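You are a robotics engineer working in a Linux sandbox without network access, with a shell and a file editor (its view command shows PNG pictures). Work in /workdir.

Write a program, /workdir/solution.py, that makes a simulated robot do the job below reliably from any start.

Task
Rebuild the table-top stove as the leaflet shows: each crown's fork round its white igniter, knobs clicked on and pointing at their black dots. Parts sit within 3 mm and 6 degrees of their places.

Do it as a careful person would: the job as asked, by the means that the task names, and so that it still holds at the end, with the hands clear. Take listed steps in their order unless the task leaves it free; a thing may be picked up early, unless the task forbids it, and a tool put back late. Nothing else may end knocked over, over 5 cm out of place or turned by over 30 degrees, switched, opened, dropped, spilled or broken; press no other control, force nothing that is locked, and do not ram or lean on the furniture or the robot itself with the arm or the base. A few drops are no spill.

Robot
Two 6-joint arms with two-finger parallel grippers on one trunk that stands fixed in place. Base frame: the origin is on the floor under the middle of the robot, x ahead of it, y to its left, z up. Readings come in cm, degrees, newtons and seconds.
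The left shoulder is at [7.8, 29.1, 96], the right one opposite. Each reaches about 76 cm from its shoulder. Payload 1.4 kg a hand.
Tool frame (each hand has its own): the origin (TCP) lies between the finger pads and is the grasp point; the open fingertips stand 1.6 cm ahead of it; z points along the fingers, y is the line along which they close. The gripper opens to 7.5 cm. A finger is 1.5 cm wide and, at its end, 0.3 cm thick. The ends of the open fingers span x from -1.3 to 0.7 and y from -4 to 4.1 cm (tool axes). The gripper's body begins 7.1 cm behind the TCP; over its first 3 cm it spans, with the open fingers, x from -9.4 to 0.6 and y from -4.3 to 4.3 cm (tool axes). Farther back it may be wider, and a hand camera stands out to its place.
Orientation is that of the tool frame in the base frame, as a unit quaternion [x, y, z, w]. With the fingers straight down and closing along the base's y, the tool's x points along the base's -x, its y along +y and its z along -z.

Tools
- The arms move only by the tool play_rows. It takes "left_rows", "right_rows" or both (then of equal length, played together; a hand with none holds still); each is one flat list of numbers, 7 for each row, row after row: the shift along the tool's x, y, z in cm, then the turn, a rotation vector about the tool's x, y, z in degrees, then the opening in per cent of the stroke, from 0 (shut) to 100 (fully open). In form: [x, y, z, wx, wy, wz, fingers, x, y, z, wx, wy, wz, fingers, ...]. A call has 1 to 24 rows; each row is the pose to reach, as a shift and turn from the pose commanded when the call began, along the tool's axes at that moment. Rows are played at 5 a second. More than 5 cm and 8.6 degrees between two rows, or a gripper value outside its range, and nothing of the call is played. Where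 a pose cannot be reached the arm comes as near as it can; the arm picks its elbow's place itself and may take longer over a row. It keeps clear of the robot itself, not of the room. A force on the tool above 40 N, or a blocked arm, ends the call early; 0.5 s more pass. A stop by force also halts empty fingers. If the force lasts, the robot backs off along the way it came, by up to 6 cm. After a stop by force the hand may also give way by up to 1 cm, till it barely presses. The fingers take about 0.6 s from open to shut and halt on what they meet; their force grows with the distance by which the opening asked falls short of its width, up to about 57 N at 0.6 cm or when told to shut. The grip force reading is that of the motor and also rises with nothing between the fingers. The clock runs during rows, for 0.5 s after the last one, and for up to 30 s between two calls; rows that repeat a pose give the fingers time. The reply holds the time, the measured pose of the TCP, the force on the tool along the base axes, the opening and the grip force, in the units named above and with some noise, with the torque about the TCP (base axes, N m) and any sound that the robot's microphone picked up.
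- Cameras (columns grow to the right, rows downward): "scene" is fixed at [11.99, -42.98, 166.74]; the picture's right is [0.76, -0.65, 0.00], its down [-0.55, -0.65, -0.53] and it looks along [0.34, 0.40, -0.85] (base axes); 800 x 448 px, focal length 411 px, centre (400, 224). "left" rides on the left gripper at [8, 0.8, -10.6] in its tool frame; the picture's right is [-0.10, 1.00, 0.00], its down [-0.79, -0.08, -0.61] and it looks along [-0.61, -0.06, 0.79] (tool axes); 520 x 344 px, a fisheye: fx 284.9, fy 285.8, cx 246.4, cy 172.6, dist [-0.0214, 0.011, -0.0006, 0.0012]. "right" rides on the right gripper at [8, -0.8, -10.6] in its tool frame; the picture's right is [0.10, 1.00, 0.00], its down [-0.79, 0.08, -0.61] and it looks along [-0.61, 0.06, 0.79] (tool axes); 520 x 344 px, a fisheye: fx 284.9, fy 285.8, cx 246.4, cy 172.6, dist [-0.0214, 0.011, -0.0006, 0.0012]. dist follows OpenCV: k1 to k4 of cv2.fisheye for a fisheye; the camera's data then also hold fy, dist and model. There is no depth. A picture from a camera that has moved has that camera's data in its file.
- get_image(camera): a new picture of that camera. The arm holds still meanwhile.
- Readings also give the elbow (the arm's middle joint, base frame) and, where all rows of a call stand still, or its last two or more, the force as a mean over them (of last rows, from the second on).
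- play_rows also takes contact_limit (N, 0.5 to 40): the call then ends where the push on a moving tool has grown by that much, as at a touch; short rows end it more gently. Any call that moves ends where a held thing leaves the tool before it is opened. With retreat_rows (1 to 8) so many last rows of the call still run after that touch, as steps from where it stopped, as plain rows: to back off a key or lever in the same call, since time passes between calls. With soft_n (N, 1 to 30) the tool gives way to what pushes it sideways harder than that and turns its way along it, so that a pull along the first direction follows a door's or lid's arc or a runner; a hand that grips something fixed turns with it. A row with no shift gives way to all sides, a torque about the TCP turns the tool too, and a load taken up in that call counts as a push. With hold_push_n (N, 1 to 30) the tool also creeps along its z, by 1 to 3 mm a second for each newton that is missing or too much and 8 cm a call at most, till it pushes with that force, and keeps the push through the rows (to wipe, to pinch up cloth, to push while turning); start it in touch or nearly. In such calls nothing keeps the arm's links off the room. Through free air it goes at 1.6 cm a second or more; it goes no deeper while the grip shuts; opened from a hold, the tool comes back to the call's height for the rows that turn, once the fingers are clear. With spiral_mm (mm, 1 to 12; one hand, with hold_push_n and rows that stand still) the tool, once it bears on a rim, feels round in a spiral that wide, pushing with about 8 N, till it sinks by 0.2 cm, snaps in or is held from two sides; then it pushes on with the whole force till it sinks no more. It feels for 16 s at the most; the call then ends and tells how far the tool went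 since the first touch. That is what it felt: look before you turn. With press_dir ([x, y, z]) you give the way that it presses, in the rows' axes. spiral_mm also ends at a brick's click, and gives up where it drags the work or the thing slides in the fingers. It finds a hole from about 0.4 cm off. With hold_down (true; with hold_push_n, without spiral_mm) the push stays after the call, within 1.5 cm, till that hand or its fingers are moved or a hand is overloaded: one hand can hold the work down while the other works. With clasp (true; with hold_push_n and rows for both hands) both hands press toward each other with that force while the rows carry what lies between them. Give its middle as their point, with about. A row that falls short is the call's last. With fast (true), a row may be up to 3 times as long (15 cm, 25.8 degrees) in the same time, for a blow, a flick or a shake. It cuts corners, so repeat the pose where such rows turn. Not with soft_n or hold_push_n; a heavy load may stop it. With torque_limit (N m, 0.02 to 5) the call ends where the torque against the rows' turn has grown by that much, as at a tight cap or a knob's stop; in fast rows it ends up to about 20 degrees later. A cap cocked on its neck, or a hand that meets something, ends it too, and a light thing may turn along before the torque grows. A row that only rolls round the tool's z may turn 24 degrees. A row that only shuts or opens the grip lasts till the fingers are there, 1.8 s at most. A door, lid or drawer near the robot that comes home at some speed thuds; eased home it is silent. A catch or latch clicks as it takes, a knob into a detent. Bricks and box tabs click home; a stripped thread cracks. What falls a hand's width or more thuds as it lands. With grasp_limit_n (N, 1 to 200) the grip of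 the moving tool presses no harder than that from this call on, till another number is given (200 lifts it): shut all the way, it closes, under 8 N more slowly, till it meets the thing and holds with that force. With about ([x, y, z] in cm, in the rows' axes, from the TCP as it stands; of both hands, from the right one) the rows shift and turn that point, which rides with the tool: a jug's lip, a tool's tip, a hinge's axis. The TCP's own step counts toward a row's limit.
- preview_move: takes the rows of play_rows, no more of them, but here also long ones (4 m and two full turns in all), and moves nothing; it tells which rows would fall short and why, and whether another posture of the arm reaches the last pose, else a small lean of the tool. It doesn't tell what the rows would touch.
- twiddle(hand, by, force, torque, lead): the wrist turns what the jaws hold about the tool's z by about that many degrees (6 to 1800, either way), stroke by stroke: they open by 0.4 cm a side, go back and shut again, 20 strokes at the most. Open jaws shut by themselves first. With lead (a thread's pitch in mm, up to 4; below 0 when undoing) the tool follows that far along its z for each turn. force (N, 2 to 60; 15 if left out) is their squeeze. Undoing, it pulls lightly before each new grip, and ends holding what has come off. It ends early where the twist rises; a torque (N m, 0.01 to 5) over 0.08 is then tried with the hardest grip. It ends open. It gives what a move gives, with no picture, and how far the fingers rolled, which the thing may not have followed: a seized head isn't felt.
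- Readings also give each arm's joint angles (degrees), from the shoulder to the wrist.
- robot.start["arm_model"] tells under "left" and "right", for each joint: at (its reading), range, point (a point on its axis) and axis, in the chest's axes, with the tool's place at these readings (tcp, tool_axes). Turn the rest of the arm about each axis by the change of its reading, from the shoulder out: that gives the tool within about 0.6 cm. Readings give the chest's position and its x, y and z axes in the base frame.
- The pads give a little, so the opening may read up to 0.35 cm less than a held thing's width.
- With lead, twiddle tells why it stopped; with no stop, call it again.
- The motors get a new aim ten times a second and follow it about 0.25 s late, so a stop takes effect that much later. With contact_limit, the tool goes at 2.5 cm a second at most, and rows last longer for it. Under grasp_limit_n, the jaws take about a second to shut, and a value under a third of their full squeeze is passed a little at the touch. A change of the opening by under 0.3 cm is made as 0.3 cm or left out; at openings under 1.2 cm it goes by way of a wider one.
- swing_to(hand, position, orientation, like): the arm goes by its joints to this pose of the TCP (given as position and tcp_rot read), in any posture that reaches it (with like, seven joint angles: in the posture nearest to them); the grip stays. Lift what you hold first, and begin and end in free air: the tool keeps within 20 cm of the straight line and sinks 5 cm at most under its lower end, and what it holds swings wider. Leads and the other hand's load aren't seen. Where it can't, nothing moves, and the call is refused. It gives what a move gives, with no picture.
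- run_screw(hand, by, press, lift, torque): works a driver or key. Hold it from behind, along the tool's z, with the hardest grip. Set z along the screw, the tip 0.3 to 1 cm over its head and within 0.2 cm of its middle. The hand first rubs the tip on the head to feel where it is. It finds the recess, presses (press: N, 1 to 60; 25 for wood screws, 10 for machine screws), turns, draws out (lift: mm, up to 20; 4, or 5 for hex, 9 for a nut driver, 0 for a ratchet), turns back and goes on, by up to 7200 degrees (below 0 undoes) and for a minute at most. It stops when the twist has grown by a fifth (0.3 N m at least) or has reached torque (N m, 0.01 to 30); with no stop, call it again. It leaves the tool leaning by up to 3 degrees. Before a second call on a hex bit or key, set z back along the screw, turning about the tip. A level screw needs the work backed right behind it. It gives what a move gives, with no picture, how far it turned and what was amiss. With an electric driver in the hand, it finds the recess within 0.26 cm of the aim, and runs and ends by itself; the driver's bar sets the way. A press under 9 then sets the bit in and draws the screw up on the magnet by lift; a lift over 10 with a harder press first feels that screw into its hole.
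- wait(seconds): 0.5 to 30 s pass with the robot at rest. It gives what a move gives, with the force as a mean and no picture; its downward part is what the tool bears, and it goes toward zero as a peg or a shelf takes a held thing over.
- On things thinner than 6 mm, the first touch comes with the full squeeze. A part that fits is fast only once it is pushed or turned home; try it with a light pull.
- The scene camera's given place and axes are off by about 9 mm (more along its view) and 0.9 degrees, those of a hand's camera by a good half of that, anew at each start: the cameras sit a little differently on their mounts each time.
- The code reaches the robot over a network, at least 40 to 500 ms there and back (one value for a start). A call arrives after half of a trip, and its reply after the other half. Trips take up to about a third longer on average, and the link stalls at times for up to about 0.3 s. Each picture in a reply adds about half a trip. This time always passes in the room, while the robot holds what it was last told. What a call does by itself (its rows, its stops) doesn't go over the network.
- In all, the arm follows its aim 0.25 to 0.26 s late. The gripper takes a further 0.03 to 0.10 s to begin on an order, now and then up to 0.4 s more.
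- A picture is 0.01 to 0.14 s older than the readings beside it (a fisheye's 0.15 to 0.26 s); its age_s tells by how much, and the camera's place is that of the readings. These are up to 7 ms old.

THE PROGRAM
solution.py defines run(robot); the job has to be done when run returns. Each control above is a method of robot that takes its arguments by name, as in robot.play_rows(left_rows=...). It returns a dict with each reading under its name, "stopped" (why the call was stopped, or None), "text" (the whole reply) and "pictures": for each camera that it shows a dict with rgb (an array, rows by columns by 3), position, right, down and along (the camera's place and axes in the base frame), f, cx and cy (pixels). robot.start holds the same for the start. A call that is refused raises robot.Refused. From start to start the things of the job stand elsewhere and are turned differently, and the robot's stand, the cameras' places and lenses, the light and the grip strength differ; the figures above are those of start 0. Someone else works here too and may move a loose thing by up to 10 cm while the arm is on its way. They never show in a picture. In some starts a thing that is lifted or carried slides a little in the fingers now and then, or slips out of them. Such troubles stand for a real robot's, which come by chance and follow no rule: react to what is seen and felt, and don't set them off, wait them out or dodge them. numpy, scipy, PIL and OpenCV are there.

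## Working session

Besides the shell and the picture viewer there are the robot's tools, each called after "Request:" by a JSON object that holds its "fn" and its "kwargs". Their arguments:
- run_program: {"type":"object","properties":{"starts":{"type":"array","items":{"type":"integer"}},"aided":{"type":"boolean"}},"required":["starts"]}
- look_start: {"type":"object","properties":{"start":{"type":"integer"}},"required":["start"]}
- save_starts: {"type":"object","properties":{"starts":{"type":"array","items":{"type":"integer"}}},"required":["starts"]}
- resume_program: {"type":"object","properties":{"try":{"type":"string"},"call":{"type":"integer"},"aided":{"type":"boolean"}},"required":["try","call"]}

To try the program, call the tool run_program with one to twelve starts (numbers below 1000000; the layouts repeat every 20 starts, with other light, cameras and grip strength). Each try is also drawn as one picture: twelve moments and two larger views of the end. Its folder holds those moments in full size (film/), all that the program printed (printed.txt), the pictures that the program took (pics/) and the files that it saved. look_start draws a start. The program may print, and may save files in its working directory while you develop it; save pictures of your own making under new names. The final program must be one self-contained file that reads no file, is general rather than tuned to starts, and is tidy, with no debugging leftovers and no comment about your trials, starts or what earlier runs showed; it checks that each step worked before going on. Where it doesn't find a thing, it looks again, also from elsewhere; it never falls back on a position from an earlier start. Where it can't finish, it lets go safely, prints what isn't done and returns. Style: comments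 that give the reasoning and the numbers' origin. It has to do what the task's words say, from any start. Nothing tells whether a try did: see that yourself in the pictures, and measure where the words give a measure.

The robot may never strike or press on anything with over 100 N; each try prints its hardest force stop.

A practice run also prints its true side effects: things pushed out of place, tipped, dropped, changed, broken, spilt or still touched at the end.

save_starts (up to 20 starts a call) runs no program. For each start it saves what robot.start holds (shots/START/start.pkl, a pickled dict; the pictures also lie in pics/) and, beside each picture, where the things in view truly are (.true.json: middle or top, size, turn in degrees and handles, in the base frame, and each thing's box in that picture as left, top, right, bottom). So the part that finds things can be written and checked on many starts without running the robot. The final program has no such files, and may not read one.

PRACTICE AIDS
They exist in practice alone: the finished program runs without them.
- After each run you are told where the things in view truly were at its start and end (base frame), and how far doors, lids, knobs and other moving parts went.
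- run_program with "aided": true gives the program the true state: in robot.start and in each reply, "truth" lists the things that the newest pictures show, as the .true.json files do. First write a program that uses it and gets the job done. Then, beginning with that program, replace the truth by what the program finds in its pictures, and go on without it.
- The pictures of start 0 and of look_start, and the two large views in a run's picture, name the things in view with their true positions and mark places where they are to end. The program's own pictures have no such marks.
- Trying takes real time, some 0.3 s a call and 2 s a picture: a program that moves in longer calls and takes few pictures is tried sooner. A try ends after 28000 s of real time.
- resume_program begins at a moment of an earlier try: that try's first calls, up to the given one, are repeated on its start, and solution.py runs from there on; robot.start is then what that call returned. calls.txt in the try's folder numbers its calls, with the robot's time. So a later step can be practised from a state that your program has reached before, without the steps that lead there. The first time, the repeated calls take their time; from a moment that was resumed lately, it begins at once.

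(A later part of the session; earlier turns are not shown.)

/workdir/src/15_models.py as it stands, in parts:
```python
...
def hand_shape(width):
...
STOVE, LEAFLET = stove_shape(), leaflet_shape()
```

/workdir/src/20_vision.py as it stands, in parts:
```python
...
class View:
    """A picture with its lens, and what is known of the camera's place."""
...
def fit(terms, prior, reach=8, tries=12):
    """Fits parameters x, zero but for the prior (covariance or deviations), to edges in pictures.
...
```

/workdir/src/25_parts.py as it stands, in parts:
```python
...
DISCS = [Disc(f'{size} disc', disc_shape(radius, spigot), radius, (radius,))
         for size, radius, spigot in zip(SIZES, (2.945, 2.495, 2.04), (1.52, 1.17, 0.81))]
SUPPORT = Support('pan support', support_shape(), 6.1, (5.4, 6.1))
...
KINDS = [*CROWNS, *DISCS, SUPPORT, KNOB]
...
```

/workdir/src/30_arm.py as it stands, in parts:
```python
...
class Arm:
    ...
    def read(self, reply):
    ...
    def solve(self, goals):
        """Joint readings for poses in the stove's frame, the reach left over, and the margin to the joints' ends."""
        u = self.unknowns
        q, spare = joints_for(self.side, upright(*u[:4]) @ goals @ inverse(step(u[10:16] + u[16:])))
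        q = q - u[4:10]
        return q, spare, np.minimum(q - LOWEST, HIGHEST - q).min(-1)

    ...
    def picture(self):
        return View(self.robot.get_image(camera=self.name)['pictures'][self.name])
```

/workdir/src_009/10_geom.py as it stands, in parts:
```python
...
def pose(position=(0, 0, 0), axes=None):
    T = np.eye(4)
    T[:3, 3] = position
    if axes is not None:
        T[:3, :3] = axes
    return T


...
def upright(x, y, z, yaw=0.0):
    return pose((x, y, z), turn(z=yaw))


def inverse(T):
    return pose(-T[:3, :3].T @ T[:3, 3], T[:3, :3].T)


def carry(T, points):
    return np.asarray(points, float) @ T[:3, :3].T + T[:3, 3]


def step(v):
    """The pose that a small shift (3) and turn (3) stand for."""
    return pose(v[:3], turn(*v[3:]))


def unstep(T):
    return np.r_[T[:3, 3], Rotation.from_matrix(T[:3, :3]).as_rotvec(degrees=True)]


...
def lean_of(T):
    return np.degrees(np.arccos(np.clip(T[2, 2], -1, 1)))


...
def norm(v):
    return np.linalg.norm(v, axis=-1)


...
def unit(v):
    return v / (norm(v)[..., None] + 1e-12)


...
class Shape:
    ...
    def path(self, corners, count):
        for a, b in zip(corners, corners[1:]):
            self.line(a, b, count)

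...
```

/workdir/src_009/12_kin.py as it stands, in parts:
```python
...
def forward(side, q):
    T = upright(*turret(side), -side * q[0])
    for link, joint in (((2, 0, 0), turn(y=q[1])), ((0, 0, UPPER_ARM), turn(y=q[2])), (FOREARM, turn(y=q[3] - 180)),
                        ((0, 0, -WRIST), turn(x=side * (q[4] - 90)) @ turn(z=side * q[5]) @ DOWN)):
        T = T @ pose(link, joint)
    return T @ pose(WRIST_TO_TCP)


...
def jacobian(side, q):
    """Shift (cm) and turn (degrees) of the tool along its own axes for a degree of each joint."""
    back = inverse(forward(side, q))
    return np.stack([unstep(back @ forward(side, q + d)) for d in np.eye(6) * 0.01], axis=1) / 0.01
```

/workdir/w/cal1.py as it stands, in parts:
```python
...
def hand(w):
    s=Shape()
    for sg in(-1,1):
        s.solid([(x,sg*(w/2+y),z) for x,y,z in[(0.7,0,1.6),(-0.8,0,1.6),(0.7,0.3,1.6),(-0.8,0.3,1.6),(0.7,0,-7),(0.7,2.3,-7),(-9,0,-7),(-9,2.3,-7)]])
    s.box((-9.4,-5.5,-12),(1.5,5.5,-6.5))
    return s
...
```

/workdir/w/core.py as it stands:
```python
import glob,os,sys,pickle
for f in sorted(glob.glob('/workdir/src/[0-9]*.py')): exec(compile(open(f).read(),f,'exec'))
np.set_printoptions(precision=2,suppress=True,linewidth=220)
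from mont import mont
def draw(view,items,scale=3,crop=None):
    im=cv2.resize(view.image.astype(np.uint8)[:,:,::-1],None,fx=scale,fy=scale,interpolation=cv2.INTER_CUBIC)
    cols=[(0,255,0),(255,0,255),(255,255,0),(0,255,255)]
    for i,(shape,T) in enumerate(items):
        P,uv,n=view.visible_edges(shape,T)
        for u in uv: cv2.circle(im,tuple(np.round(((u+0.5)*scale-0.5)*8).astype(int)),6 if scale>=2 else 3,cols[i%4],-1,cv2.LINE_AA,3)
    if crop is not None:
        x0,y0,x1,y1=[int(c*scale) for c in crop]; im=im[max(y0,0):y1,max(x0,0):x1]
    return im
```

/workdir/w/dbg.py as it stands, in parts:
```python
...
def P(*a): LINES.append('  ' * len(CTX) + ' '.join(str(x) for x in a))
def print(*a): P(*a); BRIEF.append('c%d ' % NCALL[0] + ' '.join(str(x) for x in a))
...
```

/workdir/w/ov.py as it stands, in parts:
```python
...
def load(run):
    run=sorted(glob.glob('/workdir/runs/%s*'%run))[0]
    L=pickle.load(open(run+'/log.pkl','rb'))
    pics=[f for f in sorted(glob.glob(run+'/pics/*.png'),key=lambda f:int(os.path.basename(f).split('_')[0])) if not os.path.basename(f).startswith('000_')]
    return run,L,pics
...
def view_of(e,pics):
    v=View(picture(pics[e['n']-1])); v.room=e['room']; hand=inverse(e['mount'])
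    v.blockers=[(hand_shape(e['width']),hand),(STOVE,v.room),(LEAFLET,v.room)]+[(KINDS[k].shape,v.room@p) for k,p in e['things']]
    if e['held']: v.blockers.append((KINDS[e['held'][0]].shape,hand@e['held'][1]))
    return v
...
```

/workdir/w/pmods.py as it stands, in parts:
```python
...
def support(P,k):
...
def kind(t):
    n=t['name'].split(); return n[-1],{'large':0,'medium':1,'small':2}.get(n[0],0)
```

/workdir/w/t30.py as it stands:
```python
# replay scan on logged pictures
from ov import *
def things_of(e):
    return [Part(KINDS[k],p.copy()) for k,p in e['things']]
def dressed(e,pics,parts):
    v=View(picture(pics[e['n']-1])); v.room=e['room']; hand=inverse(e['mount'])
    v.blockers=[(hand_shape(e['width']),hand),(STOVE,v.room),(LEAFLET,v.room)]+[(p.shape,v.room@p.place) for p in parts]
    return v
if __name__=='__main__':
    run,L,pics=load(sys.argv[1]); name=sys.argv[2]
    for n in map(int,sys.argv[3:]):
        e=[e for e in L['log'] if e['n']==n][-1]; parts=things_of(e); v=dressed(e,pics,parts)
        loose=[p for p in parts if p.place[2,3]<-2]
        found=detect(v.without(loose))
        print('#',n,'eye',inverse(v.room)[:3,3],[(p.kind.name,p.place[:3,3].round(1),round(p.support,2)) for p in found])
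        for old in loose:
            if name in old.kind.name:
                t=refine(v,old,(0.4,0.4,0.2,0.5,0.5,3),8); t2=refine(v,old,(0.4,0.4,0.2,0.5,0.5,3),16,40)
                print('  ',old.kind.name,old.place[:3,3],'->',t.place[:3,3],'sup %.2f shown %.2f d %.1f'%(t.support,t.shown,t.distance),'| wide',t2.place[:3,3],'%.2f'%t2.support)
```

View /workdir/w/a.png

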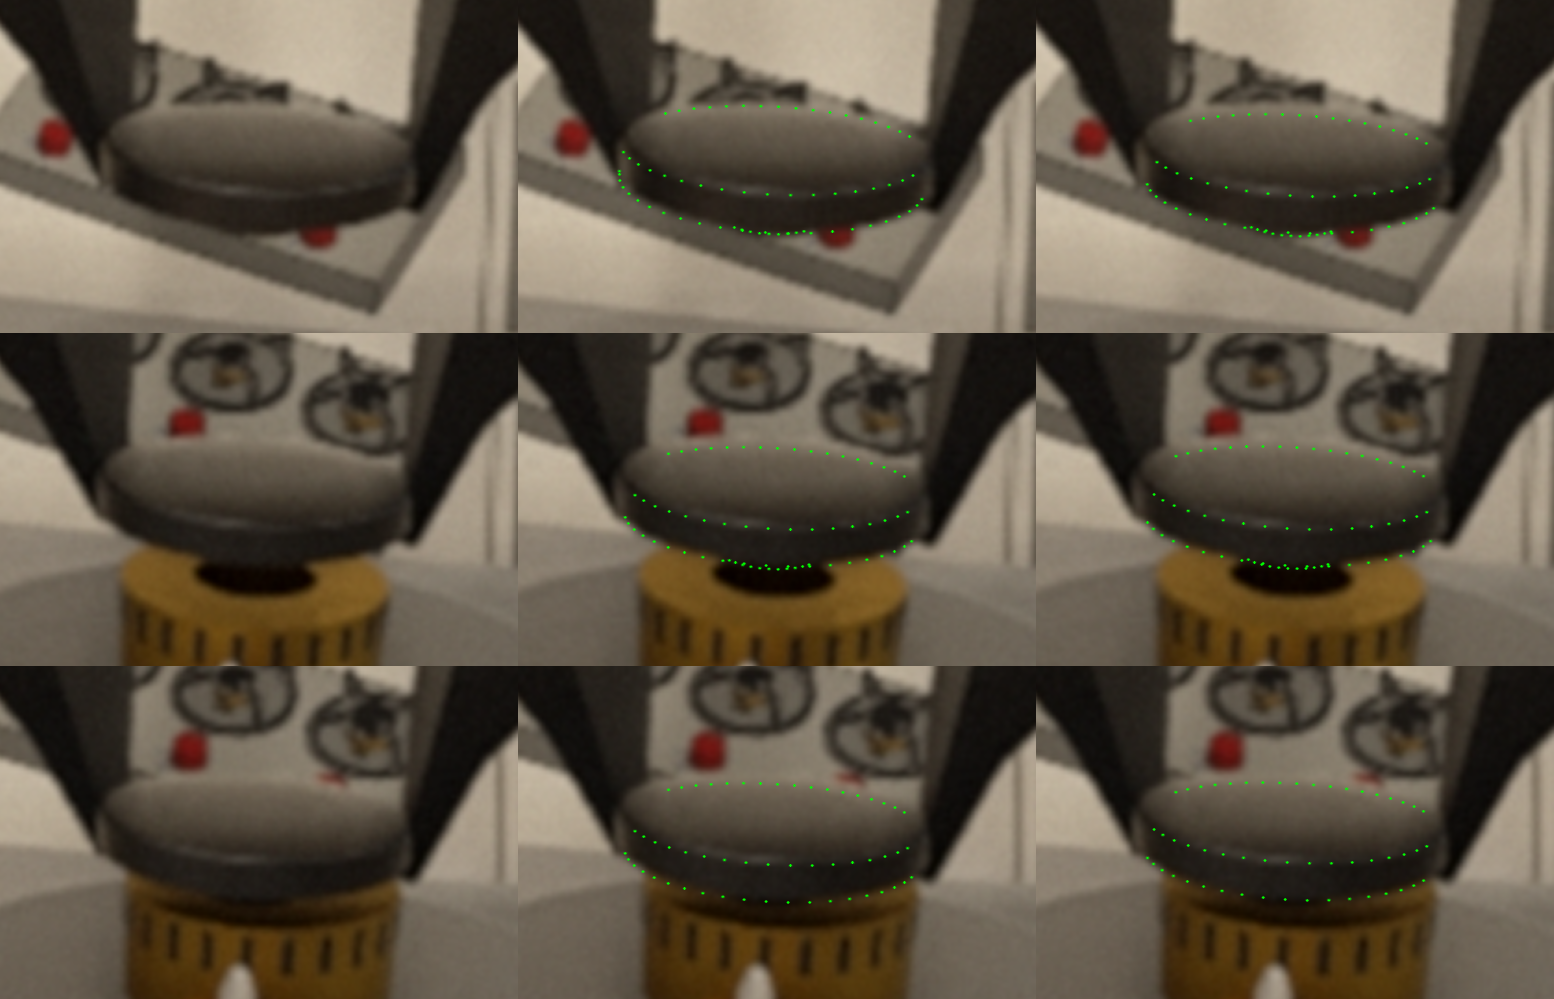

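```bash
cd /workdir/w && cat > t36.py <<'EOF'
from t30 import *
def stove_frame(L):
    T=[t for t in L['truth'] if 'stove' in t['name'] and 'knob' not in t['name']][0]
    return T
def true_of(e,kind,near,St):
    best=None
    for t in e['truth'] or []:
        if all(w in t['name'] for w in kind.name.split()):
            c=carry(inverse(St),t['centre']); 
            if best is None or norm(c-near)<norm(best[0]-near): best=(c,t['tilt'],t['yaw'])
    return best
def centre(kind,T):
    return carry(T,(-0.6 if isinstance(kind,Crown) else 0,0,{Crown:.8,Disc:.6,Support:2.13,Knob:1.2}[type(kind)]))
def frame(L):
    T=stove_frame(L); return upright(*T['centre'][:2],78.8,T['yaw']+90)
if __name__=='__main__':
  import collections; E=collections.defaultdict(list)
  for r in sorted(glob.glob('/workdir/runs/%s_start*'%sys.argv[1])):
    L=pickle.load(open(r+'/log.pkl','rb')); St=frame(L)
    for e in L['log']:
        if not e['held'] or 'taken' not in e: continue
        k=KINDS[e['held'][0]]; a=centre(k,e['tool']@e['taken']); b=centre(k,e['tool']@e['held'][1]); tr=true_of(e,k,b,St)
        if tr is None: continue
        if e['fixed'] and 'seat' in e['ctx']: E[type(k).__name__].append(b-tr[0])
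        if norm(a-b)>0.25 or abs(lean_of(inverse(e['taken'])@e['held'][1]))>3:
            print(r[-7:],e['n'],k.name,'/'.join(e['ctx']),'taken-true',a-tr[0],'fit-true',b-tr[0],'lean taken %.0f fit %.0f true %d'%(lean_of(e['tool']@e['taken']),lean_of(e['tool']@e['held'][1]),tr[1]))
  for k,v in E.items(): v=np.array(v); print(k,len(v),'median',np.median(v,0),'mad',1.48*np.median(abs(v-np.median(v,0)),0))
EOF
python t36.py 013
```

```text
start10 32 medium crown seat taken-true [-0.02 -0.17 -0.  ] fit-true [-0.02 -0.07  0.02] lean taken 0 fit 5 true 6
start10 33 medium crown seat taken-true [-0.04 -0.2  -0.07] fit-true [-0.03 -0.1  -0.05] lean taken 4 fit 0 true 1
start10 34 medium crown seat taken-true [-0.01 -0.17 -0.07] fit-true [ 0.   -0.07 -0.06] lean taken 5 fit 0 true 1
start10 35 medium crown seat/push_in taken-true [-0.01 -0.19 -0.01] fit-true [-0.01 -0.1   0.01] lean taken 5 fit 1 true 0
start10 151 knob seat taken-true [ 0.15 -0.11  0.01] fit-true [ 0.03 -0.08  0.05] lean taken 1 fit 3 true 3
start12 170 knob seat taken-true [ 0.03  0.01 -0.12] fit-true [-0.07  0.16  0.07] lean taken 0 fit 2 true 1
start14 53 large disc seat taken-true [ 0.35  0.14 -0.03] fit-true [0.08 0.08 0.05] lean taken 1 fit 1 true 1
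start15 18 large crown seat taken-true [-0.02 -0.06  0.35] fit-true [-0.02 -0.03 -0.01] lean taken 0 fit 4 true 4
start15 92 medium disc seat/push_in taken-true [ 0.02 -0.01  0.08] fit-true [ 0.37 -0.09 -0.15] lean taken 0 fit 0 true 0
_start4 56 large disc seat/push_in taken-true [ 0.23 -0.13  0.05] fit-true [-0.09  0.09  0.07] lean taken 0 fit 1 true 0
_start5 121 pan support seat taken-true [-0.11  0.05 -0.18] fit-true [0.06 0.02 0.06] lean taken 0 fit 0 true 0
_start5 122 pan support seat taken-true [-0.1  -0.01 -0.19] fit-true [ 0.08 -0.05  0.05] lean taken 0 fit 0 true 0
_start5 123 pan support seat/push_in taken-true [-0.06 -0.   -0.27] fit-true [ 0.13 -0.06 -0.03] lean taken 0 fit 0 true 0
_start6 68 small disc seat taken-true [0.15 0.05 0.  ] fit-true [ 0.63  0.04 -0.22] lean taken 0 fit 1 true 1
_start6 90 small disc seat taken-true [ 0.19 -0.06 -0.03] fit-true [ 0.54  0.   -0.25] lean taken 0 fit 2 true 1
_start6 94 small disc seat/push_in taken-true [ 0.55  0.03 -0.2 ] fit-true [ 0.92  0.04 -0.17] lean taken 0 fit 3 true 0
_start8 164 knob seat taken-true [-0.03 -0.14  0.03] fit-true [-0.1  -0.17  0.06] lean taken 1 fit 3 true 3
_start9 23 large crown seat/push_in taken-true [-0.01 -0.12 -0.12] fit-true [ 0.26 -0.16  0.07] lean taken 0 fit 1 true 1
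_start9 47 small crown seat/push_in taken-true [ 0.15  0.   -0.03] fit-true [-0.02 -0.06 -0.11] lean taken 1 fit 4 true 0
Crown 184 median [ 0.   -0.01 -0.01] mad [0.07 0.05 0.04]
Disc 108 median [ 0.11 -0.01 -0.04] mad [0.15 0.08 0.13]
Support 43 median [ 0.01 -0.03 -0.01] mad [0.06 0.04 0.05]
Knob 114 median [-0.07 -0.01  0.02] mad [0.09 0.1  0.06]
```

```bash
cd /workdir/w && cat > t37.py <<'EOF'
from t36 import *
import collections; E=collections.defaultdict(list)
for r in sorted(glob.glob('/workdir/runs/%s_start*'%sys.argv[1])):
    L=pickle.load(open(r+'/log.pkl','rb')); St=frame(L); last=None
    # stove frame from seated crowns, where they are known
    for e in L['log']:
        if not e['held'] or 'taken' not in e or 'seat' not in e['ctx'] or not e['fixed']: continue
        k=KINDS[e['held'][0]]; a=centre(k,e['tool']@e['taken']); b=centre(k,e['tool']@e['held'][1]); tr=true_of(e,k,b,St)
        if tr is None: continue
        eye=inverse(e['room'])[:3,3]; ray=unit(b-eye); side=unit(np.cross((0,0,1),ray)); B=np.array([ray,side,np.cross(ray,side)])
        E[k.name,r[-7:],round(float(b[1])/14)].append(np.r_[B@(a-tr[0]),B@(b-tr[0]),np.degrees(np.arcsin(-ray[2]))])
for name in [k.name for k in KINDS]:
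    v=np.array([np.median(x,0) for key,x in E.items() if key[0]==name])
    if len(v): print(name,len(v),'taken ray/side/up',np.median(v[:,:3],0),v[:,:3].std(0),' fit',np.median(v[:,3:6],0),v[:,3:6].std(0))
    if 'disc' in name: print(v[:,[0,3,6]].T)
EOF
python t37.py 013
```

```text
large crown 12 taken ray/side/up [ 0.01 -0.02 -0.02] [0.06 0.07 0.07]  fit [ 0.03 -0.02 -0.  ] [0.06 0.04 0.03]
medium crown 12 taken ray/side/up [-0.02  0.01 -0.03] [0.05 0.07 0.09]  fit [-0.03 -0.   -0.03] [0.05 0.04 0.04]
small crown 12 taken ray/side/up [ 0.   -0.06 -0.02] [0.06 0.06 0.03]  fit [ 0.02 -0.03 -0.01] [0.05 0.03 0.01]
large disc 8 taken ray/side/up [0.12 0.09 0.03] [0.07 0.09 0.06]  fit [0.09 0.03 0.02] [0.07 0.05 0.03]
[[-0.    0.07  0.16  0.07  0.15  0.2   0.1   0.23]
 [ 0.08  0.07  0.04  0.05  0.14  0.18  0.1   0.24]
 [17.19 33.15 22.57 16.39 24.   26.76 28.9  19.44]]
medium disc 10 taken ray/side/up [0.08 0.   0.04] [0.11 0.08 0.04]  fit [0.1  0.   0.03] [0.11 0.07 0.04]
[[ 0.08  0.04  0.09  0.21  0.03  0.02  0.35  0.24  0.11 -0.04]
 [ 0.09  0.04  0.1   0.22  0.05  0.04  0.35  0.24  0.11 -0.04]
 [27.97  8.6  24.48 22.91 23.69 18.96 26.91 20.61 33.06 21.69]]
small disc 4 taken ray/side/up [ 0.03 -0.03  0.05] [0.29 0.03 0.05]  fit [ 0.02 -0.01  0.08] [0.29 0.02 0.04]
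[[-0.04 -0.02  0.08  0.66]
 [-0.06 -0.03  0.08  0.67]
 [ 7.94  6.54  9.58 16.31]]
pan support 11 taken ray/side/up [ 0.02  0.01 -0.02] [0.06 0.09 0.1 ]  fit [ 0.02 -0.01  0.  ] [0.05 0.05 0.03]
knob 27 taken ray/side/up [-0.06 -0.03 -0.05] [0.11 0.08 0.04]  fit [-0.08 -0.02 -0.04] [0.11 0.05 0.03]
```

```bash
cd /workdir && sed -i 's/(2.945, 2.495, 2.04)/(2.925, 2.478, 2.03)/' src/25_parts.py && cd w && cat > t38.py <<'EOF'
from t36 import *
import multiprocessing as mp
def one(r):
    run,L,pics=load(r); St=frame(L); out=[]; taken=None; prev=None
    for e in L['log']:
        if not e['held'] or 'taken' not in e: taken=None; continue
        if taken is None: taken=e['taken']
        if not e['fixed']: continue
        k=KINDS[e['held'][0]]; v=view_of(e,pics); hand=inverse(e['mount']); tr=true_of(e,k,centre(k,e['tool']@taken),St)
        if tr is None: continue
        def near(place,prior,reach,tries):
            along=unit(np.cross((0,1,0),place[:3,2])); pads=pose((0,0,0.5),np.c_[along,(0,1,0),np.cross(along,(0,1,0))]); rest=inverse(pads)@place
            m=fit([(v,k.shape,lambda x:hand@pads@step(x)@rest)],prior,reach,tries); return m,pads@step(m.x)@rest
        firm=(0.08,0.07,0.08,0.6,1.2,1.8)
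        m0,p0=near(taken,firm,6,8); res=[(m0,p0)]
        for prior in ((0.6,0.1,0.6,1,9,0.3),(0.25,0.1,0.4,1,7,0.3)):
            ma,pa=near(taken,prior,24,80); m1,p1=near(pa,firm,6,8); res.append((m1,p1))
        out.append((r,e['n'],k.name,[(m.support[0],m.count[0],m.score,centre(k,e['tool']@p)-tr[0],lean_of(e['tool']@p)-tr[1],norm(centre(k,p)-centre(k,p0))) for m,p in res]))
    return out
with mp.Pool(2) as P: R=sum(P.map(one,[os.path.basename(r) for r in sorted(glob.glob('/workdir/runs/013_start*'))]),[])
pickle.dump(R,open('t38.pkl','wb'))
for r,n,name,res in R:
    a=res[0]
    if any(b[0]>a[0]+0.05 and (b[5]>0.12 or abs(b[4]-a[4])>2) for b in res[1:]) or norm(a[3])>0.3:
        print(r[4:],n,name,' | '.join('%.2f/%d %3.0f e%.2f l%2.0f'%(b[0],b[1],b[2]-a[2],norm(b[3]),b[4]) for b in res))
EOF
OMP_NUM_THREADS=1 python t38.py
```

```text
start10 150 knob 0.74/77   0 e0.13 l-3 | 0.89/77  13 e0.11 l 1 | 0.89/77  13 e0.11 l 1
start10 151 knob 0.70/77   0 e0.11 l-3 | 0.86/77  15 e0.10 l 0 | 0.86/77  15 e0.10 l 0
start10 152 knob 0.71/77   0 e0.05 l 3 | 0.88/77  15 e0.05 l 0 | 0.88/77  15 e0.05 l 0
start10 153 knob 0.71/77   0 e0.07 l 3 | 0.88/77  15 e0.08 l 0 | 0.88/77  15 e0.08 l 0
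start10 154 knob 0.71/77   0 e0.06 l 3 | 0.88/77  17 e0.05 l 0 | 0.88/77  17 e0.04 l 0
start12 85 medium disc 0.57/71   0 e0.19 l-0 | 0.64/71   7 e0.51 l 1 | 0.59/70   1 e0.19 l 0
start12 86 medium disc 0.62/73   0 e0.18 l 1 | 0.70/74   8 e0.35 l 0 | 0.63/73   1 e0.17 l 1
start12 89 medium disc 0.62/73   0 e0.21 l-1 | 0.68/75   9 e0.38 l-1 | 0.63/74   4 e0.23 l-1
start12 102 small disc 0.66/66   0 e0.13 l-1 | 0.74/66   6 e0.38 l-1 | 0.71/66   4 e0.25 l-1
start12 158 knob 0.59/76   0 e0.16 l 0 | 0.69/76  10 e0.11 l-2 | 0.69/76  10 e0.10 l-2
start12 170 knob 0.66/73   0 e0.04 l-0 | 0.73/74   8 e0.19 l 1 | 0.73/74   8 e0.17 l 1
start12 171 knob 0.62/73   0 e0.18 l-1 | 0.70/74  11 e0.29 l-2 | 0.70/74  11 e0.28 l-2
start12 172 knob 0.61/73   0 e0.13 l-1 | 0.69/74  10 e0.30 l-2 | 0.69/74  10 e0.28 l-2
start12 173 knob 0.63/73   0 e0.14 l-1 | 0.71/74  10 e0.31 l-2 | 0.71/74  10 e0.29 l-2
start12 174 knob 0.59/73   0 e0.05 l-2 | 0.66/74  10 e0.17 l-3 | 0.66/74  10 e0.16 l-3
start12 175 knob 0.62/73   0 e0.12 l-1 | 0.70/74  11 e0.30 l-2 | 0.70/74  11 e0.28 l-2
start12 176 knob 0.56/73   0 e0.02 l-2 | 0.64/74  11 e0.17 l-3 | 0.65/74  11 e0.15 l-3
start12 177 knob 0.63/73   0 e0.14 l 1 | 0.68/74  12 e0.38 l-1 | 0.69/74  13 e0.36 l-1
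start12 178 knob 0.64/73   0 e0.11 l 1 | 0.70/74  12 e0.33 l-1 | 0.70/74  12 e0.31 l-1
start12 179 knob 0.61/73   0 e0.06 l-0 | 0.70/74  13 e0.24 l-0 | 0.70/74  13 e0.22 l-0
start12 180 knob 0.62/73   0 e0.03 l 1 | 0.69/74  12 e0.29 l-1 | 0.69/74  11 e0.27 l-1
start13 58 medium disc 0.58/59   0 e0.15 l 1 | 0.63/57   2 e0.42 l 0 | 0.59/61   3 e0.17 l 2
start13 67 small disc 0.68/46   0 e0.11 l 0 | 0.76/47   6 e0.32 l 0 | 0.71/46   2 e0.17 l 1
start13 68 small disc 0.67/35   0 e0.09 l 0 | 0.74/43  14 e0.39 l 0 | 0.69/44  12 e0.21 l 0
start14 53 large disc 0.58/66   0 e0.31 l-0 | 0.69/71  18 e0.14 l-0 | 0.69/71  18 e0.13 l-0
start14 54 large disc 0.62/66   0 e0.31 l 1 | 0.69/71  15 e0.07 l 1 | 0.68/70  13 e0.05 l 0
start14 74 small disc 0.56/73   0 e0.14 l-1 | 0.61/73   6 e0.35 l-0 | 0.59/73   4 e0.14 l-1
start15 18 large crown 0.33/147   0 e0.21 l-3 | 0.78/148 105 e0.03 l 0 | 0.78/148 105 e0.03 l 0
start15 19 large crown 0.32/148   0 e0.22 l 5 | 0.73/148  95 e0.19 l 0 | 0.73/148  95 e0.20 l 0
start15 20 large crown 0.34/148   0 e0.15 l 4 | 0.74/148  97 e0.12 l 0 | 0.74/148  97 e0.12 l 0
start15 21 large crown 0.31/148   0 e0.20 l 5 | 0.74/148 103 e0.03 l 0 | 0.74/148 103 e0.03 l 0
start15 22 large crown 0.35/148   0 e0.16 l 4 | 0.76/147  91 e0.08 l 0 | 0.75/147  89 e0.08 l 0
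start15 23 large crown 0.33/148   0 e0.21 l 4 | 0.75/148  99 e0.08 l 0 | 0.75/148  99 e0.08 l 0
start15 24 large crown 0.33/147   0 e0.18 l 3 | 0.76/148 101 e0.06 l-0 | 0.76/148 101 e0.06 l-0
start15 25 large crown 0.33/136   0 e0.17 l 5 | 0.82/102  49 e0.07 l 0 | 0.82/102  49 e0.08 l 0
start15 83 large disc 0.60/64   0 e0.09 l-0 | 0.69/69  16 e0.21 l 0 | 0.70/68  16 e0.13 l 0
start15 84 large disc 0.54/64   0 e0.11 l 0 | 0.68/67  17 e0.15 l 0 | 0.66/66  15 e0.12 l 0
start15 85 large disc 0.46/64   0 e0.11 l-1 | 0.66/67  24 e0.24 l-1 | 0.68/66  23 e0.18 l-1
start15 86 large disc 0.61/48   0 e0.14 l 1 | 0.70/65  30 e0.23 l 0 | 0.65/44  -1 e0.19 l 1
start3 23 medium crown 0.66/101   0 e0.36 l-1 | 0.66/101   0 e0.37 l-1 | 0.66/101   0 e0.36 l-1
start3 48 large disc 0.56/67   0 e0.12 l-0 | 0.61/70   8 e0.13 l-1 | 0.63/69   8 e0.11 l-1
start3 50 large disc 0.48/51   0 e0.16 l 0 | 0.57/70  25 e0.23 l 0 | 0.57/62  18 e0.09 l 0
start4 52 large disc 0.57/64   0 e0.19 l-1 | 0.63/71  15 e0.19 l-0 | 0.59/68   8 e0.07 l-1
start4 56 large disc 0.46/43   0 e0.22 l 1 | 0.57/68  37 e0.26 l 1 | 0.67/40  10 e0.14 l 1
start4 63 medium disc 0.64/64   0 e0.40 l 0 | 0.62/67   5 e0.23 l-0 | 0.65/65   4 e0.31 l 1
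start4 64 medium disc 0.58/64   0 e0.32 l-1 | 0.62/67  10 e0.13 l 1 | 0.61/65   7 e0.20 l 1
start4 65 medium disc 0.55/40   0 e0.37 l 1 | 0.60/46  11 e0.27 l 2 | 0.61/43   8 e0.33 l 2
start5 77 medium disc 0.68/57   0 e0.16 l-1 | 0.73/64  12 e0.17 l-0 | 0.71/58   3 e0.11 l-1
start5 128 knob 0.62/77   0 e0.26 l-1 | 0.69/77   6 e0.22 l 1 | 0.69/77   6 e0.22 l 1
start6 26 medium crown 0.64/106   0 e0.38 l-2 | 0.65/106   3 e0.34 l-1 | 0.65/106   3 e0.34 l-1
start6 68 small disc 0.57/71   0 e0.15 l 1 | 0.71/65   6 e0.64 l 0 | 0.66/67   5 e0.37 l 1
start6 69 small disc 0.51/70   0 e0.16 l-1 | 0.59/66   4 e0.54 l-1 | 0.55/67   2 e0.32 l-1
start6 70 small disc 0.52/58   0 e0.19 l-1 | 0.62/55   5 e0.50 l-1 | 0.58/57   4 e0.30 l-1
start6 71 small disc 0.48/72   0 e0.17 l-0 | 0.57/68   6 e0.44 l-0 | 0.56/71   9 e0.28 l 0
start6 72 small disc 0.54/58   0 e0.10 l-2 | 0.62/55   4 e0.27 l-2 | 0.60/58   6 e0.21 l-2
start6 73 small disc 0.54/58   0 e0.20 l 1 | 0.65/55   6 e0.48 l 1 | 0.61/56   4 e0.35 l 1
start6 74 small disc 0.52/67   0 e0.17 l 1 | 0.61/68  13 e0.53 l-0 | 0.58/70  13 e0.29 l 0
start6 75 small disc 0.53/59   0 e0.12 l-1 | 0.63/55   4 e0.39 l-0 | 0.60/58   4 e0.26 l-0
start6 76 small disc 0.51/72   0 e0.16 l-0 | 0.61/69   8 e0.42 l 0 | 0.58/72   8 e0.25 l 1
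start6 77 small disc 0.45/58   0 e0.19 l 2 | 0.62/55  12 e0.53 l-1 | 0.57/58  11 e0.26 l-0
start6 79 small disc 0.41/72   0 e0.15 l-1 | 0.57/68  15 e0.50 l-0 | 0.52/71  13 e0.27 l-0
start6 80 small disc 0.46/67   0 e0.21 l 1 | 0.58/69  16 e0.50 l-0 | 0.57/73  18 e0.27 l 0
start6 81 small disc 0.47/57   0 e0.21 l 2 | 0.60/55   9 e0.57 l-1 | 0.55/58   8 e0.23 l 0
start6 82 small disc 0.50/65   0 e0.21 l 1 | 0.61/55  -0 e0.57 l-0 | 0.57/64   6 e0.27 l 1
start6 84 small disc 0.47/66   0 e0.17 l 1 | 0.56/70  13 e0.55 l 0 | 0.53/75  17 e0.15 l 1
start6 85 small disc 0.47/65   0 e0.20 l 1 | 0.53/70  10 e0.53 l-0 | 0.50/75  12 e0.16 l 1
start6 86 small disc 0.51/56   0 e0.18 l 2 | 0.58/55   5 e0.40 l-1 | 0.56/58   6 e0.23 l-0
start6 90 small disc 0.56/71   0 e0.22 l 1 | 0.70/66   7 e0.58 l 0 | 0.64/69   6 e0.39 l 1
start6 91 small disc 0.53/72   0 e0.15 l-1 | 0.62/67   3 e0.53 l-1 | 0.60/68   3 e0.32 l-1
start6 92 small disc 0.51/58   0 e0.20 l-1 | 0.57/58   6 e0.32 l-1 | 0.56/58   6 e0.27 l-0
start6 93 small disc 0.55/71   0 e0.21 l-1 | 0.63/67   4 e0.52 l-1 | 0.61/68   4 e0.37 l-1
start8 147 knob 0.65/71   0 e0.11 l-1 | 0.70/69   5 e0.08 l 2 | 0.70/69   5 e0.08 l 2
start8 164 knob 0.68/77   0 e0.17 l-3 | 0.78/77   7 e0.21 l 0 | 0.77/77   7 e0.19 l 0
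start8 165 knob 0.70/77   0 e0.11 l 2 | 0.77/77   5 e0.15 l-1 | 0.78/77   4 e0.13 l-1
start8 166 knob 0.71/77   0 e0.14 l 2 | 0.79/77   7 e0.18 l-1 | 0.79/77   7 e0.16 l-1
start9 20 large crown 0.68/98   0 e0.10 l-1 | 0.73/95   4 e0.12 l-1 | 0.74/95   4 e0.10 l-1
start9 23 large crown 0.63/47   0 e0.11 l-1 | 0.70/44   2 e0.31 l 0 | 0.72/45   4 e0.23 l-0
start9 43 small crown 0.59/134   0 e0.11 l-1 | 0.64/135  17 e0.26 l 3 | 0.64/135  16 e0.23 l 3
start9 44 small crown 0.56/134   0 e0.10 l-1 | 0.62/135  18 e0.17 l 3 | 0.62/135  18 e0.15 l 3
start9 45 small crown 0.57/125   0 e0.08 l-1 | 0.64/124  15 e0.18 l 3 | 0.64/123  15 e0.18 l 3
start9 47 small crown 0.48/91   0 e0.13 l 0 | 0.67/93  31 e0.13 l 4 | 0.67/92  30 e0.12 l 4
start9 147 knob 0.69/76   0 e0.39 l-0 | 0.71/77   2 e0.46 l 0 | 0.70/77   1 e0.45 l 0
start9 172 knob 0.66/77   0 e0.45 l 1 | 0.72/78   8 e0.45 l-2 | 0.71/78   8 e0.45 l-2
start9 173 knob 0.63/77   0 e0.16 l 0 | 0.70/78  10 e0.24 l-3 | 0.70/78  10 e0.24 l-3
start9 174 knob 0.64/77   0 e0.18 l 1 | 0.74/77  10 e0.25 l-2 | 0.74/77  10 e0.25 l-2
start9 177 knob 0.61/78   0 e0.17 l 1 | 0.70/78  11 e0.22 l-2 | 0.70/77  10 e0.22 l-2
```

```bash
cd /workdir/w && python - <<'EOF'
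import pickle,glob,numpy as np
np.set_printoptions(precision=2,suppress=True,linewidth=200)
A=[];B=[]
for r in sorted(glob.glob('/workdir/runs/013_start*')):
    if r.endswith('start1'): continue
    L=pickle.load(open(r+'/log.pkl','rb'))
    for c in L['calls']:
        if c['ctx'] in (['take'],['survey'],['explore','survey']) and c['width']>1 and c['rows']>3: A.append(c['aim']-c['q'])
A=np.abs(A); print(len(A)); print(np.percentile(A,[50,90,99,100],axis=0))
L=pickle.load(open('/workdir/runs/013_start12/log.pkl','rb'))
for e in L['log']:
    if 60<e['n']<67: print(e['n'],e['call'],e['ctx'],e['sup'],e['cnt'],e['tool'][:3,3])
EOF
ls ../runs/013_start12/pics | grep png | sed -n 64,70p
```

```text
1510
[[0.11 0.4  0.25 0.28 0.15 0.14]
 [0.28 0.8  0.63 0.66 0.39 0.38]
 [0.5  1.28 1.34 1.21 0.58 0.61]
 [0.67 1.62 2.04 3.03 0.72 0.92]]
61 228 ['take'] 0.6127767260674984 371 [-16.8   -4.21   1.44]
62 230 ['take'] 0.553200039039454 246 [-16.88  -4.34  -2.81]
63 234 ['take'] 0.694402069130835 274 [-16.75  -4.34  -3.06]
65 249 ['explore'] 0.5776704243704086 678 [-27.43 -13.69  26.21]
66 251 ['explore', 'survey'] 0.6586008672934099 580 [-20.9   -7.72  11.87]
265_left.png
267_left.png
271_left.png
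276_left.png
288_right.png
290_right.png
293_right.png
```

```bash
cd /workdir/w && cat > t39.py <<'EOF'
from t30 import *
run,L,pics=load('013_start12')
e=[e for e in L['log'] if e['n']==63][-1]; c=[c for c in L['calls'] if c['call']==237][0]
print(pics[63], c['tool'][:3,3], 180-lean_of(c['tool']))
v=View(picture(pics[63])); hand=inverse(e['mount']); v.room=hand@inverse(c['tool'])
v.blockers=[(hand_shape(c['width']),hand),(STOVE,v.room)]
cv2.imwrite('a.png',draw(v,[(STOVE,v.room)],2.5)[::-1,::-1])
EOF
python t39.py
```

```text
/workdir/runs/013_start12/pics/276_left.png [ 2.46 14.28  7.41] 39.61108559725443
```

View /workdir/w/a.png

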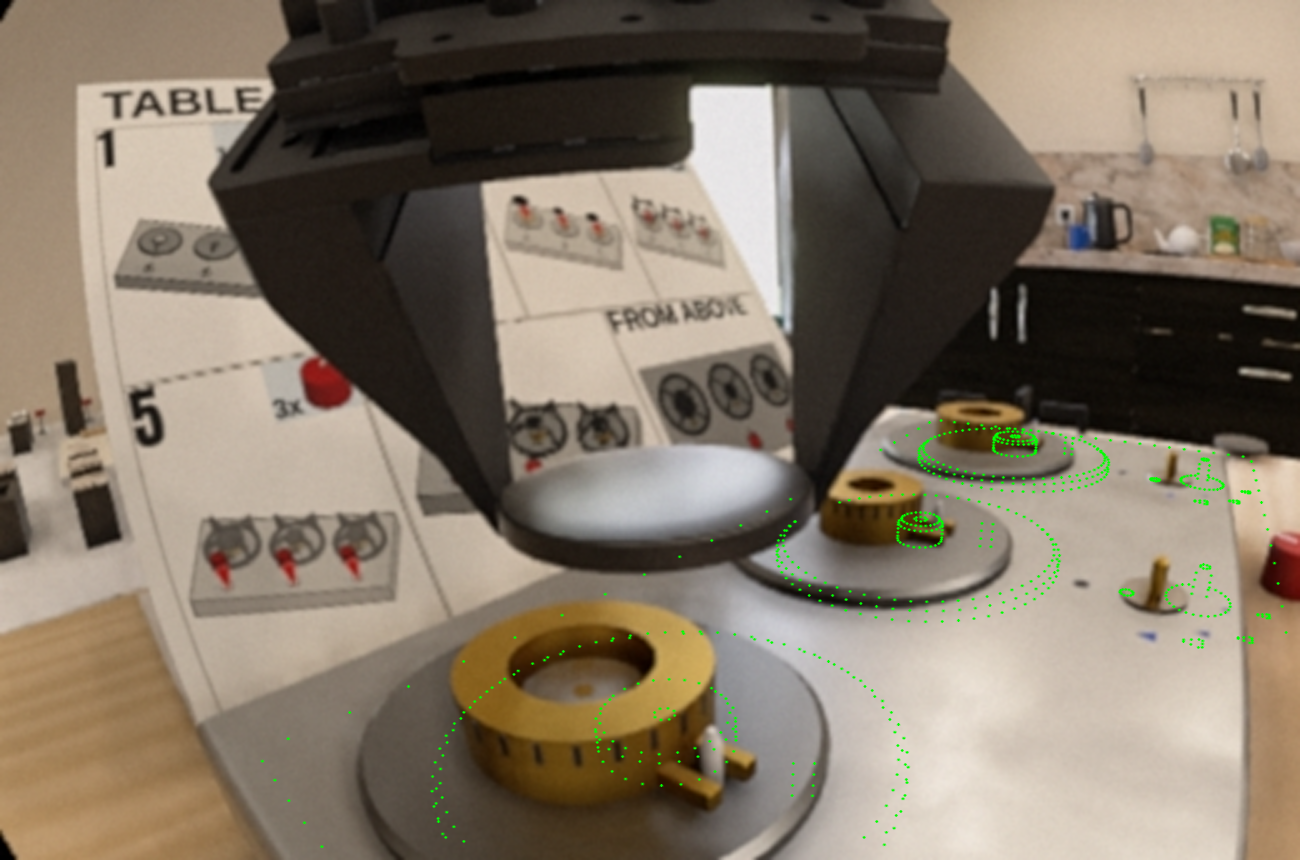

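```bash
cd /workdir/w && python - <<'EOF'
import pickle,glob,numpy as np
np.set_printoptions(precision=2,suppress=True,linewidth=220)
L=pickle.load(open('/workdir/runs/013_start12/log.pkl','rb'))
for e in L['log']:
    if e['hand']=='left' and (e['n'] in (20,24,25) or 52<e['n']<67 or 74<e['n']<82):
        st=[t for t in e['truth'] if t['name']=='table-top stove']
        print(e['n'],e['ctx'][-1:],'%.2f'%e['sup'],e['cnt'],st and (st[0]['centre'],st[0]['yaw']),e['u'][:10],e['q'].round())
for c in L['calls']:
    if 233<c['call']<241: print(c['call'],c['ctx'],c['q'],c['aim']-c['q'],c['force'])
EOF
grep -n "stove" /workdir/runs/013_start12/printed.txt | head -3
```

```text
20 ['seat'] 0.72 511 ([65.0, 4.0, 77.4], -90.0) [64.06  4.66 78.84  0.45 -0.18  0.39  0.33  2.71  1.48 -0.6 ] [10. 60. 54. 23. 85. -3.]
24 ['seat'] 0.68 534 ([65.0, 4.0, 77.4], -90.0) [64.02  4.64 78.85  0.41 -0.18  0.34  0.37  2.7   1.5  -0.6 ] [10. 59. 50. 28. 85. -2.]
25 ['take'] 0.69 206 ([65.0, 4.0, 77.4], -90.0) [63.92  4.59 78.95  0.39 -0.16  0.21  0.44  2.77  1.56 -0.57] [30. 53. 65. 49. 92. 24.]
56 ['take'] 0.66 342 ([65.0, 4.0, 77.4], -90.0) [63.85  4.68 78.84  0.33 -0.1   0.19  0.35  2.78  1.61 -0.81] [ 32.  40.  99.   1.  71. -20.]
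57 ['take'] 0.73 208 ([65.0, 4.0, 77.4], -90.0) [63.87  4.7  78.88  0.35 -0.12  0.19  0.27  2.83  1.63 -0.82] [ 32.  46. 100.  -5.  71. -20.]
58 ['take'] 0.69 358 ([65.0, 4.0, 77.4], -90.0) [63.87  4.69 78.88  0.34 -0.13  0.19  0.21  2.82  1.66 -0.84] [ 32.  40.  97.   2.  71. -20.]
59 ['take'] 0.70 218 ([65.0, 4.0, 77.4], -90.0) [63.89  4.71 78.91  0.36 -0.13  0.21  0.16  2.83  1.68 -0.86] [ 32.  46. 100.  -6.  71. -20.]
60 ['take'] 0.73 220 ([65.0, 4.0, 77.4], -90.0) [63.89  4.7  78.92  0.36 -0.13  0.19  0.15  2.81  1.66 -0.87] [ 32.  47.  99.  -4.  71. -20.]
61 ['take'] 0.61 371 ([65.0, 4.0, 77.4], -90.0) [63.88  4.7  78.92  0.35 -0.17  0.22  0.18  2.86  1.68 -0.89] [ 34.  40. 100.  -2.  81.  -7.]
62 ['take'] 0.55 246 ([65.0, 4.0, 77.4], -90.0) [63.89  4.7  78.94  0.37 -0.17  0.24  0.16  2.81  1.7  -0.92] [ 35.  45. 101.  -9.  82.  -6.]
63 ['take'] 0.69 274 ([65.0, 4.0, 77.4], -90.0) [63.9   4.7  78.93  0.37 -0.15  0.26  0.17  2.79  1.72 -0.92] [ 35.  46. 100.  -9.  82.  -6.]
75 ['take'] 0.61 450 ([65.0, 4.0, 77.4], -90.0) [64.01  4.91 79.03  0.42 -0.22  0.1   0.19  3.01  1.5  -1.02] [ 36.  39. 101.  -5.  94.   7.]
76 ['take'] 0.50 183 ([65.0, 4.0, 77.4], -90.0) [63.92  4.8  79.05  0.29 -0.17  0.07  0.2   3.05  1.52 -1.  ] [ 37.  46. 102. -13.  93.   7.]
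77 ['seat'] 0.75 429 ([65.0, 4.0, 77.4], -90.0) [63.95  4.83 79.05  0.29 -0.19  0.06  0.2   3.1   1.54 -0.92] [  8.  58.  52.  28.  74. -15.]
78 ['seat'] 0.73 421 ([65.0, 4.0, 77.4], -90.0) [63.95  4.85 79.05  0.31 -0.19  0.11  0.2   3.1   1.54 -0.91] [  8.  61.  53.  24.  74. -16.]
79 ['seat'] 0.73 423 ([65.0, 4.0, 77.4], -90.0) [63.95  4.86 79.05  0.31 -0.19  0.12  0.2   3.1   1.55 -0.89] [  8.  61.  53.  24.  74. -16.]
80 ['push_in'] 0.73 398 ([65.0, 4.0, 77.4], -90.0) [63.95  4.86 79.05  0.32 -0.17  0.08  0.19  3.1   1.53 -0.89] [  8.  62.  54.  22.  74. -16.]
81 ['seat'] 0.74 394 ([65.0, 4.0, 77.4], -90.0) [63.96  4.86 79.08  0.31 -0.19  0.09  0.2   3.14  1.55 -0.88] [  8.  59.  48.  29.  75. -16.]
235 ['take'] [ 34.42  46.1  100.43  -8.78  81.59  -6.2 ] [ 0.01  0.08  0.48 -0.18  0.05  0.  ] [-0.8, 0.1, 0.2]
236 ['take'] [34.51 39.9  98.97 -0.92 81.8  -6.2 ] [ 0.02 -0.8  -0.51 -0.5  -0.09 -0.02] [-1.6, -0.1, -1.1]
237 ['seat'] [  6.49  70.48  25.59  48.1   65.   -30.  ] [-0.14  0.22 -0.98 -0.36 -0.28 -0.11] [-0.4, 0.1, -0.4]
239 ['clear_hand'] [  6.77  66.89  27.88  49.67  65.01 -29.91] [-0.1  -0.26 -0.63 -0.32 -0.02  0.09] [3.8, 0.6, -0.8]
240 ['clear_hand'] [34.35 39.32 99.87 -2.22 81.79 -6.2 ] [ 0.25 -0.02 -0.46 -0.5   0.21  0.19] [0.0, -0.5, -0.1]
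7:c238 Setback: the stove is not where it was.
```

```bash
cd /workdir/w && cat >> t39.py <<'EOF'
hand=inverse(e['mount']); parts=things_of(e); tool=c['tool']
parts=[p for p in parts if p.place[2,3]>-1]
v=dressed(dict(e,room=v.room,width=c['width']),pics,parts) if 0 else v
v.blockers+=[(p.shape,v.room@p.place) for p in parts]
J=jacobian(1,c['q'])
for it in range(3):
    m=fit([(v,STOVE,lambda x:inverse(tool@step(x)@e['mount']))],J@np.diag(np.array([1,1,1,2.5,2.5,2.5])**2)@J.T+np.diag([.2,.2,.2,.5,.5,.5])**2,45 if it==0 else 10,150)
    tool=tool@step(m.x); print(m.support,m.count,m.x)
    v.room=hand@inverse(tool); v.blockers=[(hand_shape(c['width']),hand),(STOVE,v.room)]+[(p.shape,v.room@p.place) for p in parts]
d=unstep(inverse(c['tool'])@tool); print('tool axes',d,'joints',np.linalg.solve(J,d))
for j in range(6):
    W=np.diag([5,5,5,1,1,1]); a=(W@J[:,j])@(W@d)/((W@J[:,j])@(W@J[:,j])); print(j,'%.2f'%a,d-a*J[:,j])
EOF
python t39.py; cat ../runs/013_start12/pics/276_left.json | head -c 900; sed -n 270,280p ../runs/013_start12/calls.txt | cut -c1-150
```

```text
/workdir/runs/013_start12/pics/276_left.png [ 2.46 14.28  7.41] 39.61108559725443
[0.42] [607] [ 0.23 -1.54  0.72  1.75  0.85  0.49]
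[0.67] [537] [ 0.26 -0.11 -0.42 -0.76 -0.13 -0.36]
[0.68] [540] [ 0.01 -0.01 -0.01 -0.06 -0.08  0.01]
tool axes [ 0.5  -1.64  0.28  0.92  0.64  0.14] joints [ 1.11 -8.84 18.55 -9.    0.17  0.37]
0 1.15 [ 1.01 -0.6  -0.2   0.15  0.64 -0.7 ]
1 0.66 [-0.04 -1.58 -0.18  0.62  0.12  0.42]
2 1.39 [-0.34 -1.38 -0.13  0.29 -0.45  0.73]
3 2.66 [-0.41 -1.03  0.44 -0.28 -1.45  1.27]
4 -2.95 [ 0.93 -0.9   0.17 -1.63  2.12  0.14]
5 2.62 [ 0.5  -1.44  0.28  0.92  0.64  2.77]
{"position": [58.88, 27.62, 89.33], "right": [0.7521, 0.6561, 0.062], "down": [0.064, -0.1663, 0.984], "along": [0.6559, -0.7361, -0.167], "f": 284.9, "cx": 246.4, "cy": 172.6, "fy": 285.8, "dist": [-0.0214, 0.011, -0.0006, 0.0012], "model": "fisheye", "age_s": 0.245}270 420.1 s get_image
271 422.9 s play_rows
272 423.8 s play_rows
273 423.9 s get_image
274 425.8 s play_rows
275 428.1 s play_rows
276 431.4 s play_rows
277 434.6 s play_rows
278 434.8 s get_image
279 437.4 s play_rows
280 438.3 s play_rows
```

```bash
cd /workdir/w && cat > t40.py <<'EOF'
from ov import *
import json
for r in ['013_start12','013_start6','013_start9','013_start4']:
    run,L,pics=load(r); out=[]
    es={e['n']:e for e in L['log']}
    for n,f in enumerate(pics,1):
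        d=json.load(open(f[:-4]+'.json')); h='left' if 'left' in f else 'right'
        if n in es: q=es[n]['q']; ctx=es[n]['ctx']
        elif r=='013_start12' and n==64: q=[c for c in L['calls'] if c['call']==237][0]['q']; ctx='X'
        else: continue
        T=pose(d['position'],Rotation.from_matrix(np.array([d['right'],d['down'],d['along']]).T).as_matrix())
        out.append((h,n,(inverse(forward(1 if h=='left' else -1,q))@T)[:3,3],d['age_s'],ctx))
    for h in ('left','right'):
        o=[x for x in out if x[0]==h]; P=np.array([x[2] for x in o]); D=P-np.median(P,0); d=norm(D)
        print(r,h,len(o),np.percentile(d,[50,90,99,100]),'age',np.percentile([x[3] for x in o],[0,50,100]),[(o[i][1],D[i].round(2).tolist()) for i in np.argsort(-d)[:3]])
EOF
python t40.py; python - <<'EOF'
import re,glob,numpy as np
for r in sorted(glob.glob('/workdir/runs/013_start*')):
    t=open(r+'/log.txt').read(); d=[float(x) for x in re.findall(r'fix [\d.]+/\d+ d([\d.]+)',t)]
    c=[l.split() for l in open(r+'/calls.txt')]; dt=[float(b[1])-float(a[1]) for a,b in zip(c,c[1:]) if b[3]=='get_image']
    print(r[-7:],np.percentile(d,[50,90,99,100]).round(2),'gap before picture',np.percentile(dt,[10,50]).round(2))
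EOF
```

```text
013_start12 left 99 [0.07 0.12 0.18 0.19] age [0.23 0.24 0.26] [(108, [-0.02, 0.12, -0.14]), (47, [0.01, 0.18, -0.01]), (49, [-0.01, -0.17, 0.02])]
013_start12 right 82 [0.05 0.12 0.16 0.17] age [0.18 0.2  0.21] [(2, [0.14, -0.01, 0.09]), (30, [0.13, 0.06, -0.08]), (90, [-0.02, -0.13, 0.07])]
013_start6 left 68 [0.06 0.21 0.27 0.27] age [0.22 0.23 0.25] [(37, [0.08, 0.25, -0.08]), (197, [-0.22, 0.15, 0.03]), (36, [0.08, 0.24, -0.03])]
013_start6 right 145 [0.04 0.12 0.21 0.27] age [0.15 0.17 0.19] [(26, [0.2, 0.19, 0.02]), (212, [0.22, 0.08, -0.04]), (210, [0.09, 0.15, -0.06])]
013_start9 left 37 [0.04 0.1  0.14 0.14] age [0.2  0.22 0.23] [(149, [-0.08, -0.11, 0.04]), (9, [-0.02, 0.01, 0.13]), (19, [-0.02, 0.11, -0.0])]
013_start9 right 142 [0.06 0.11 0.16 0.22] age [0.21 0.23 0.24] [(105, [-0.16, -0.1, 0.12]), (176, [0.01, 0.16, 0.0]), (168, [0.02, 0.15, 0.03])]
013_start4 left 41 [0.06 0.14 0.19 0.19] age [0.23 0.24 0.26] [(119, [-0.12, -0.11, 0.09]), (56, [-0.11, -0.14, -0.03]), (21, [-0.06, 0.14, 0.05])]
013_start4 right 93 [0.05 0.12 0.16 0.19] age [0.22 0.24 0.25] [(37, [-0.03, 0.19, 0.02]), (24, [-0.14, 0.04, 0.06]), (92, [-0.08, -0.12, -0.02])]
_start1 [0.1  0.29 0.57 0.93] gap before picture [0.2 0.2]
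start10 [0.11 0.25 0.57 1.24] gap before picture [0.3 0.3]
start12 [0.14 0.33 0.76 0.87] gap before picture [0.1 0.1]
start13 [0.11 0.29 0.49 0.52] gap before picture [0.4 0.5]
start14 [0.13 0.35 0.51 0.57] gap before picture [0.2 0.3]
start15 [0.11 0.28 0.53 0.61] gap before picture [0.4 0.4]
_start3 [0.14 0.35 0.54 0.61] gap before picture [0.3 0.4]
_start4 [0.09 0.25 0.71 1.15] gap before picture [0.2 0.2]
_start5 [0.13 0.29 0.64 0.75] gap before picture [0.2 0.2]
_start6 [0.1  0.2  0.37 0.42] gap before picture [0.2 0.3]
_start8 [0.14 0.28 0.41 0.66] gap before picture [0.2 0.2]
_start9 [0.15 0.3  1.12 1.25] gap before picture [0.  0.1]
```

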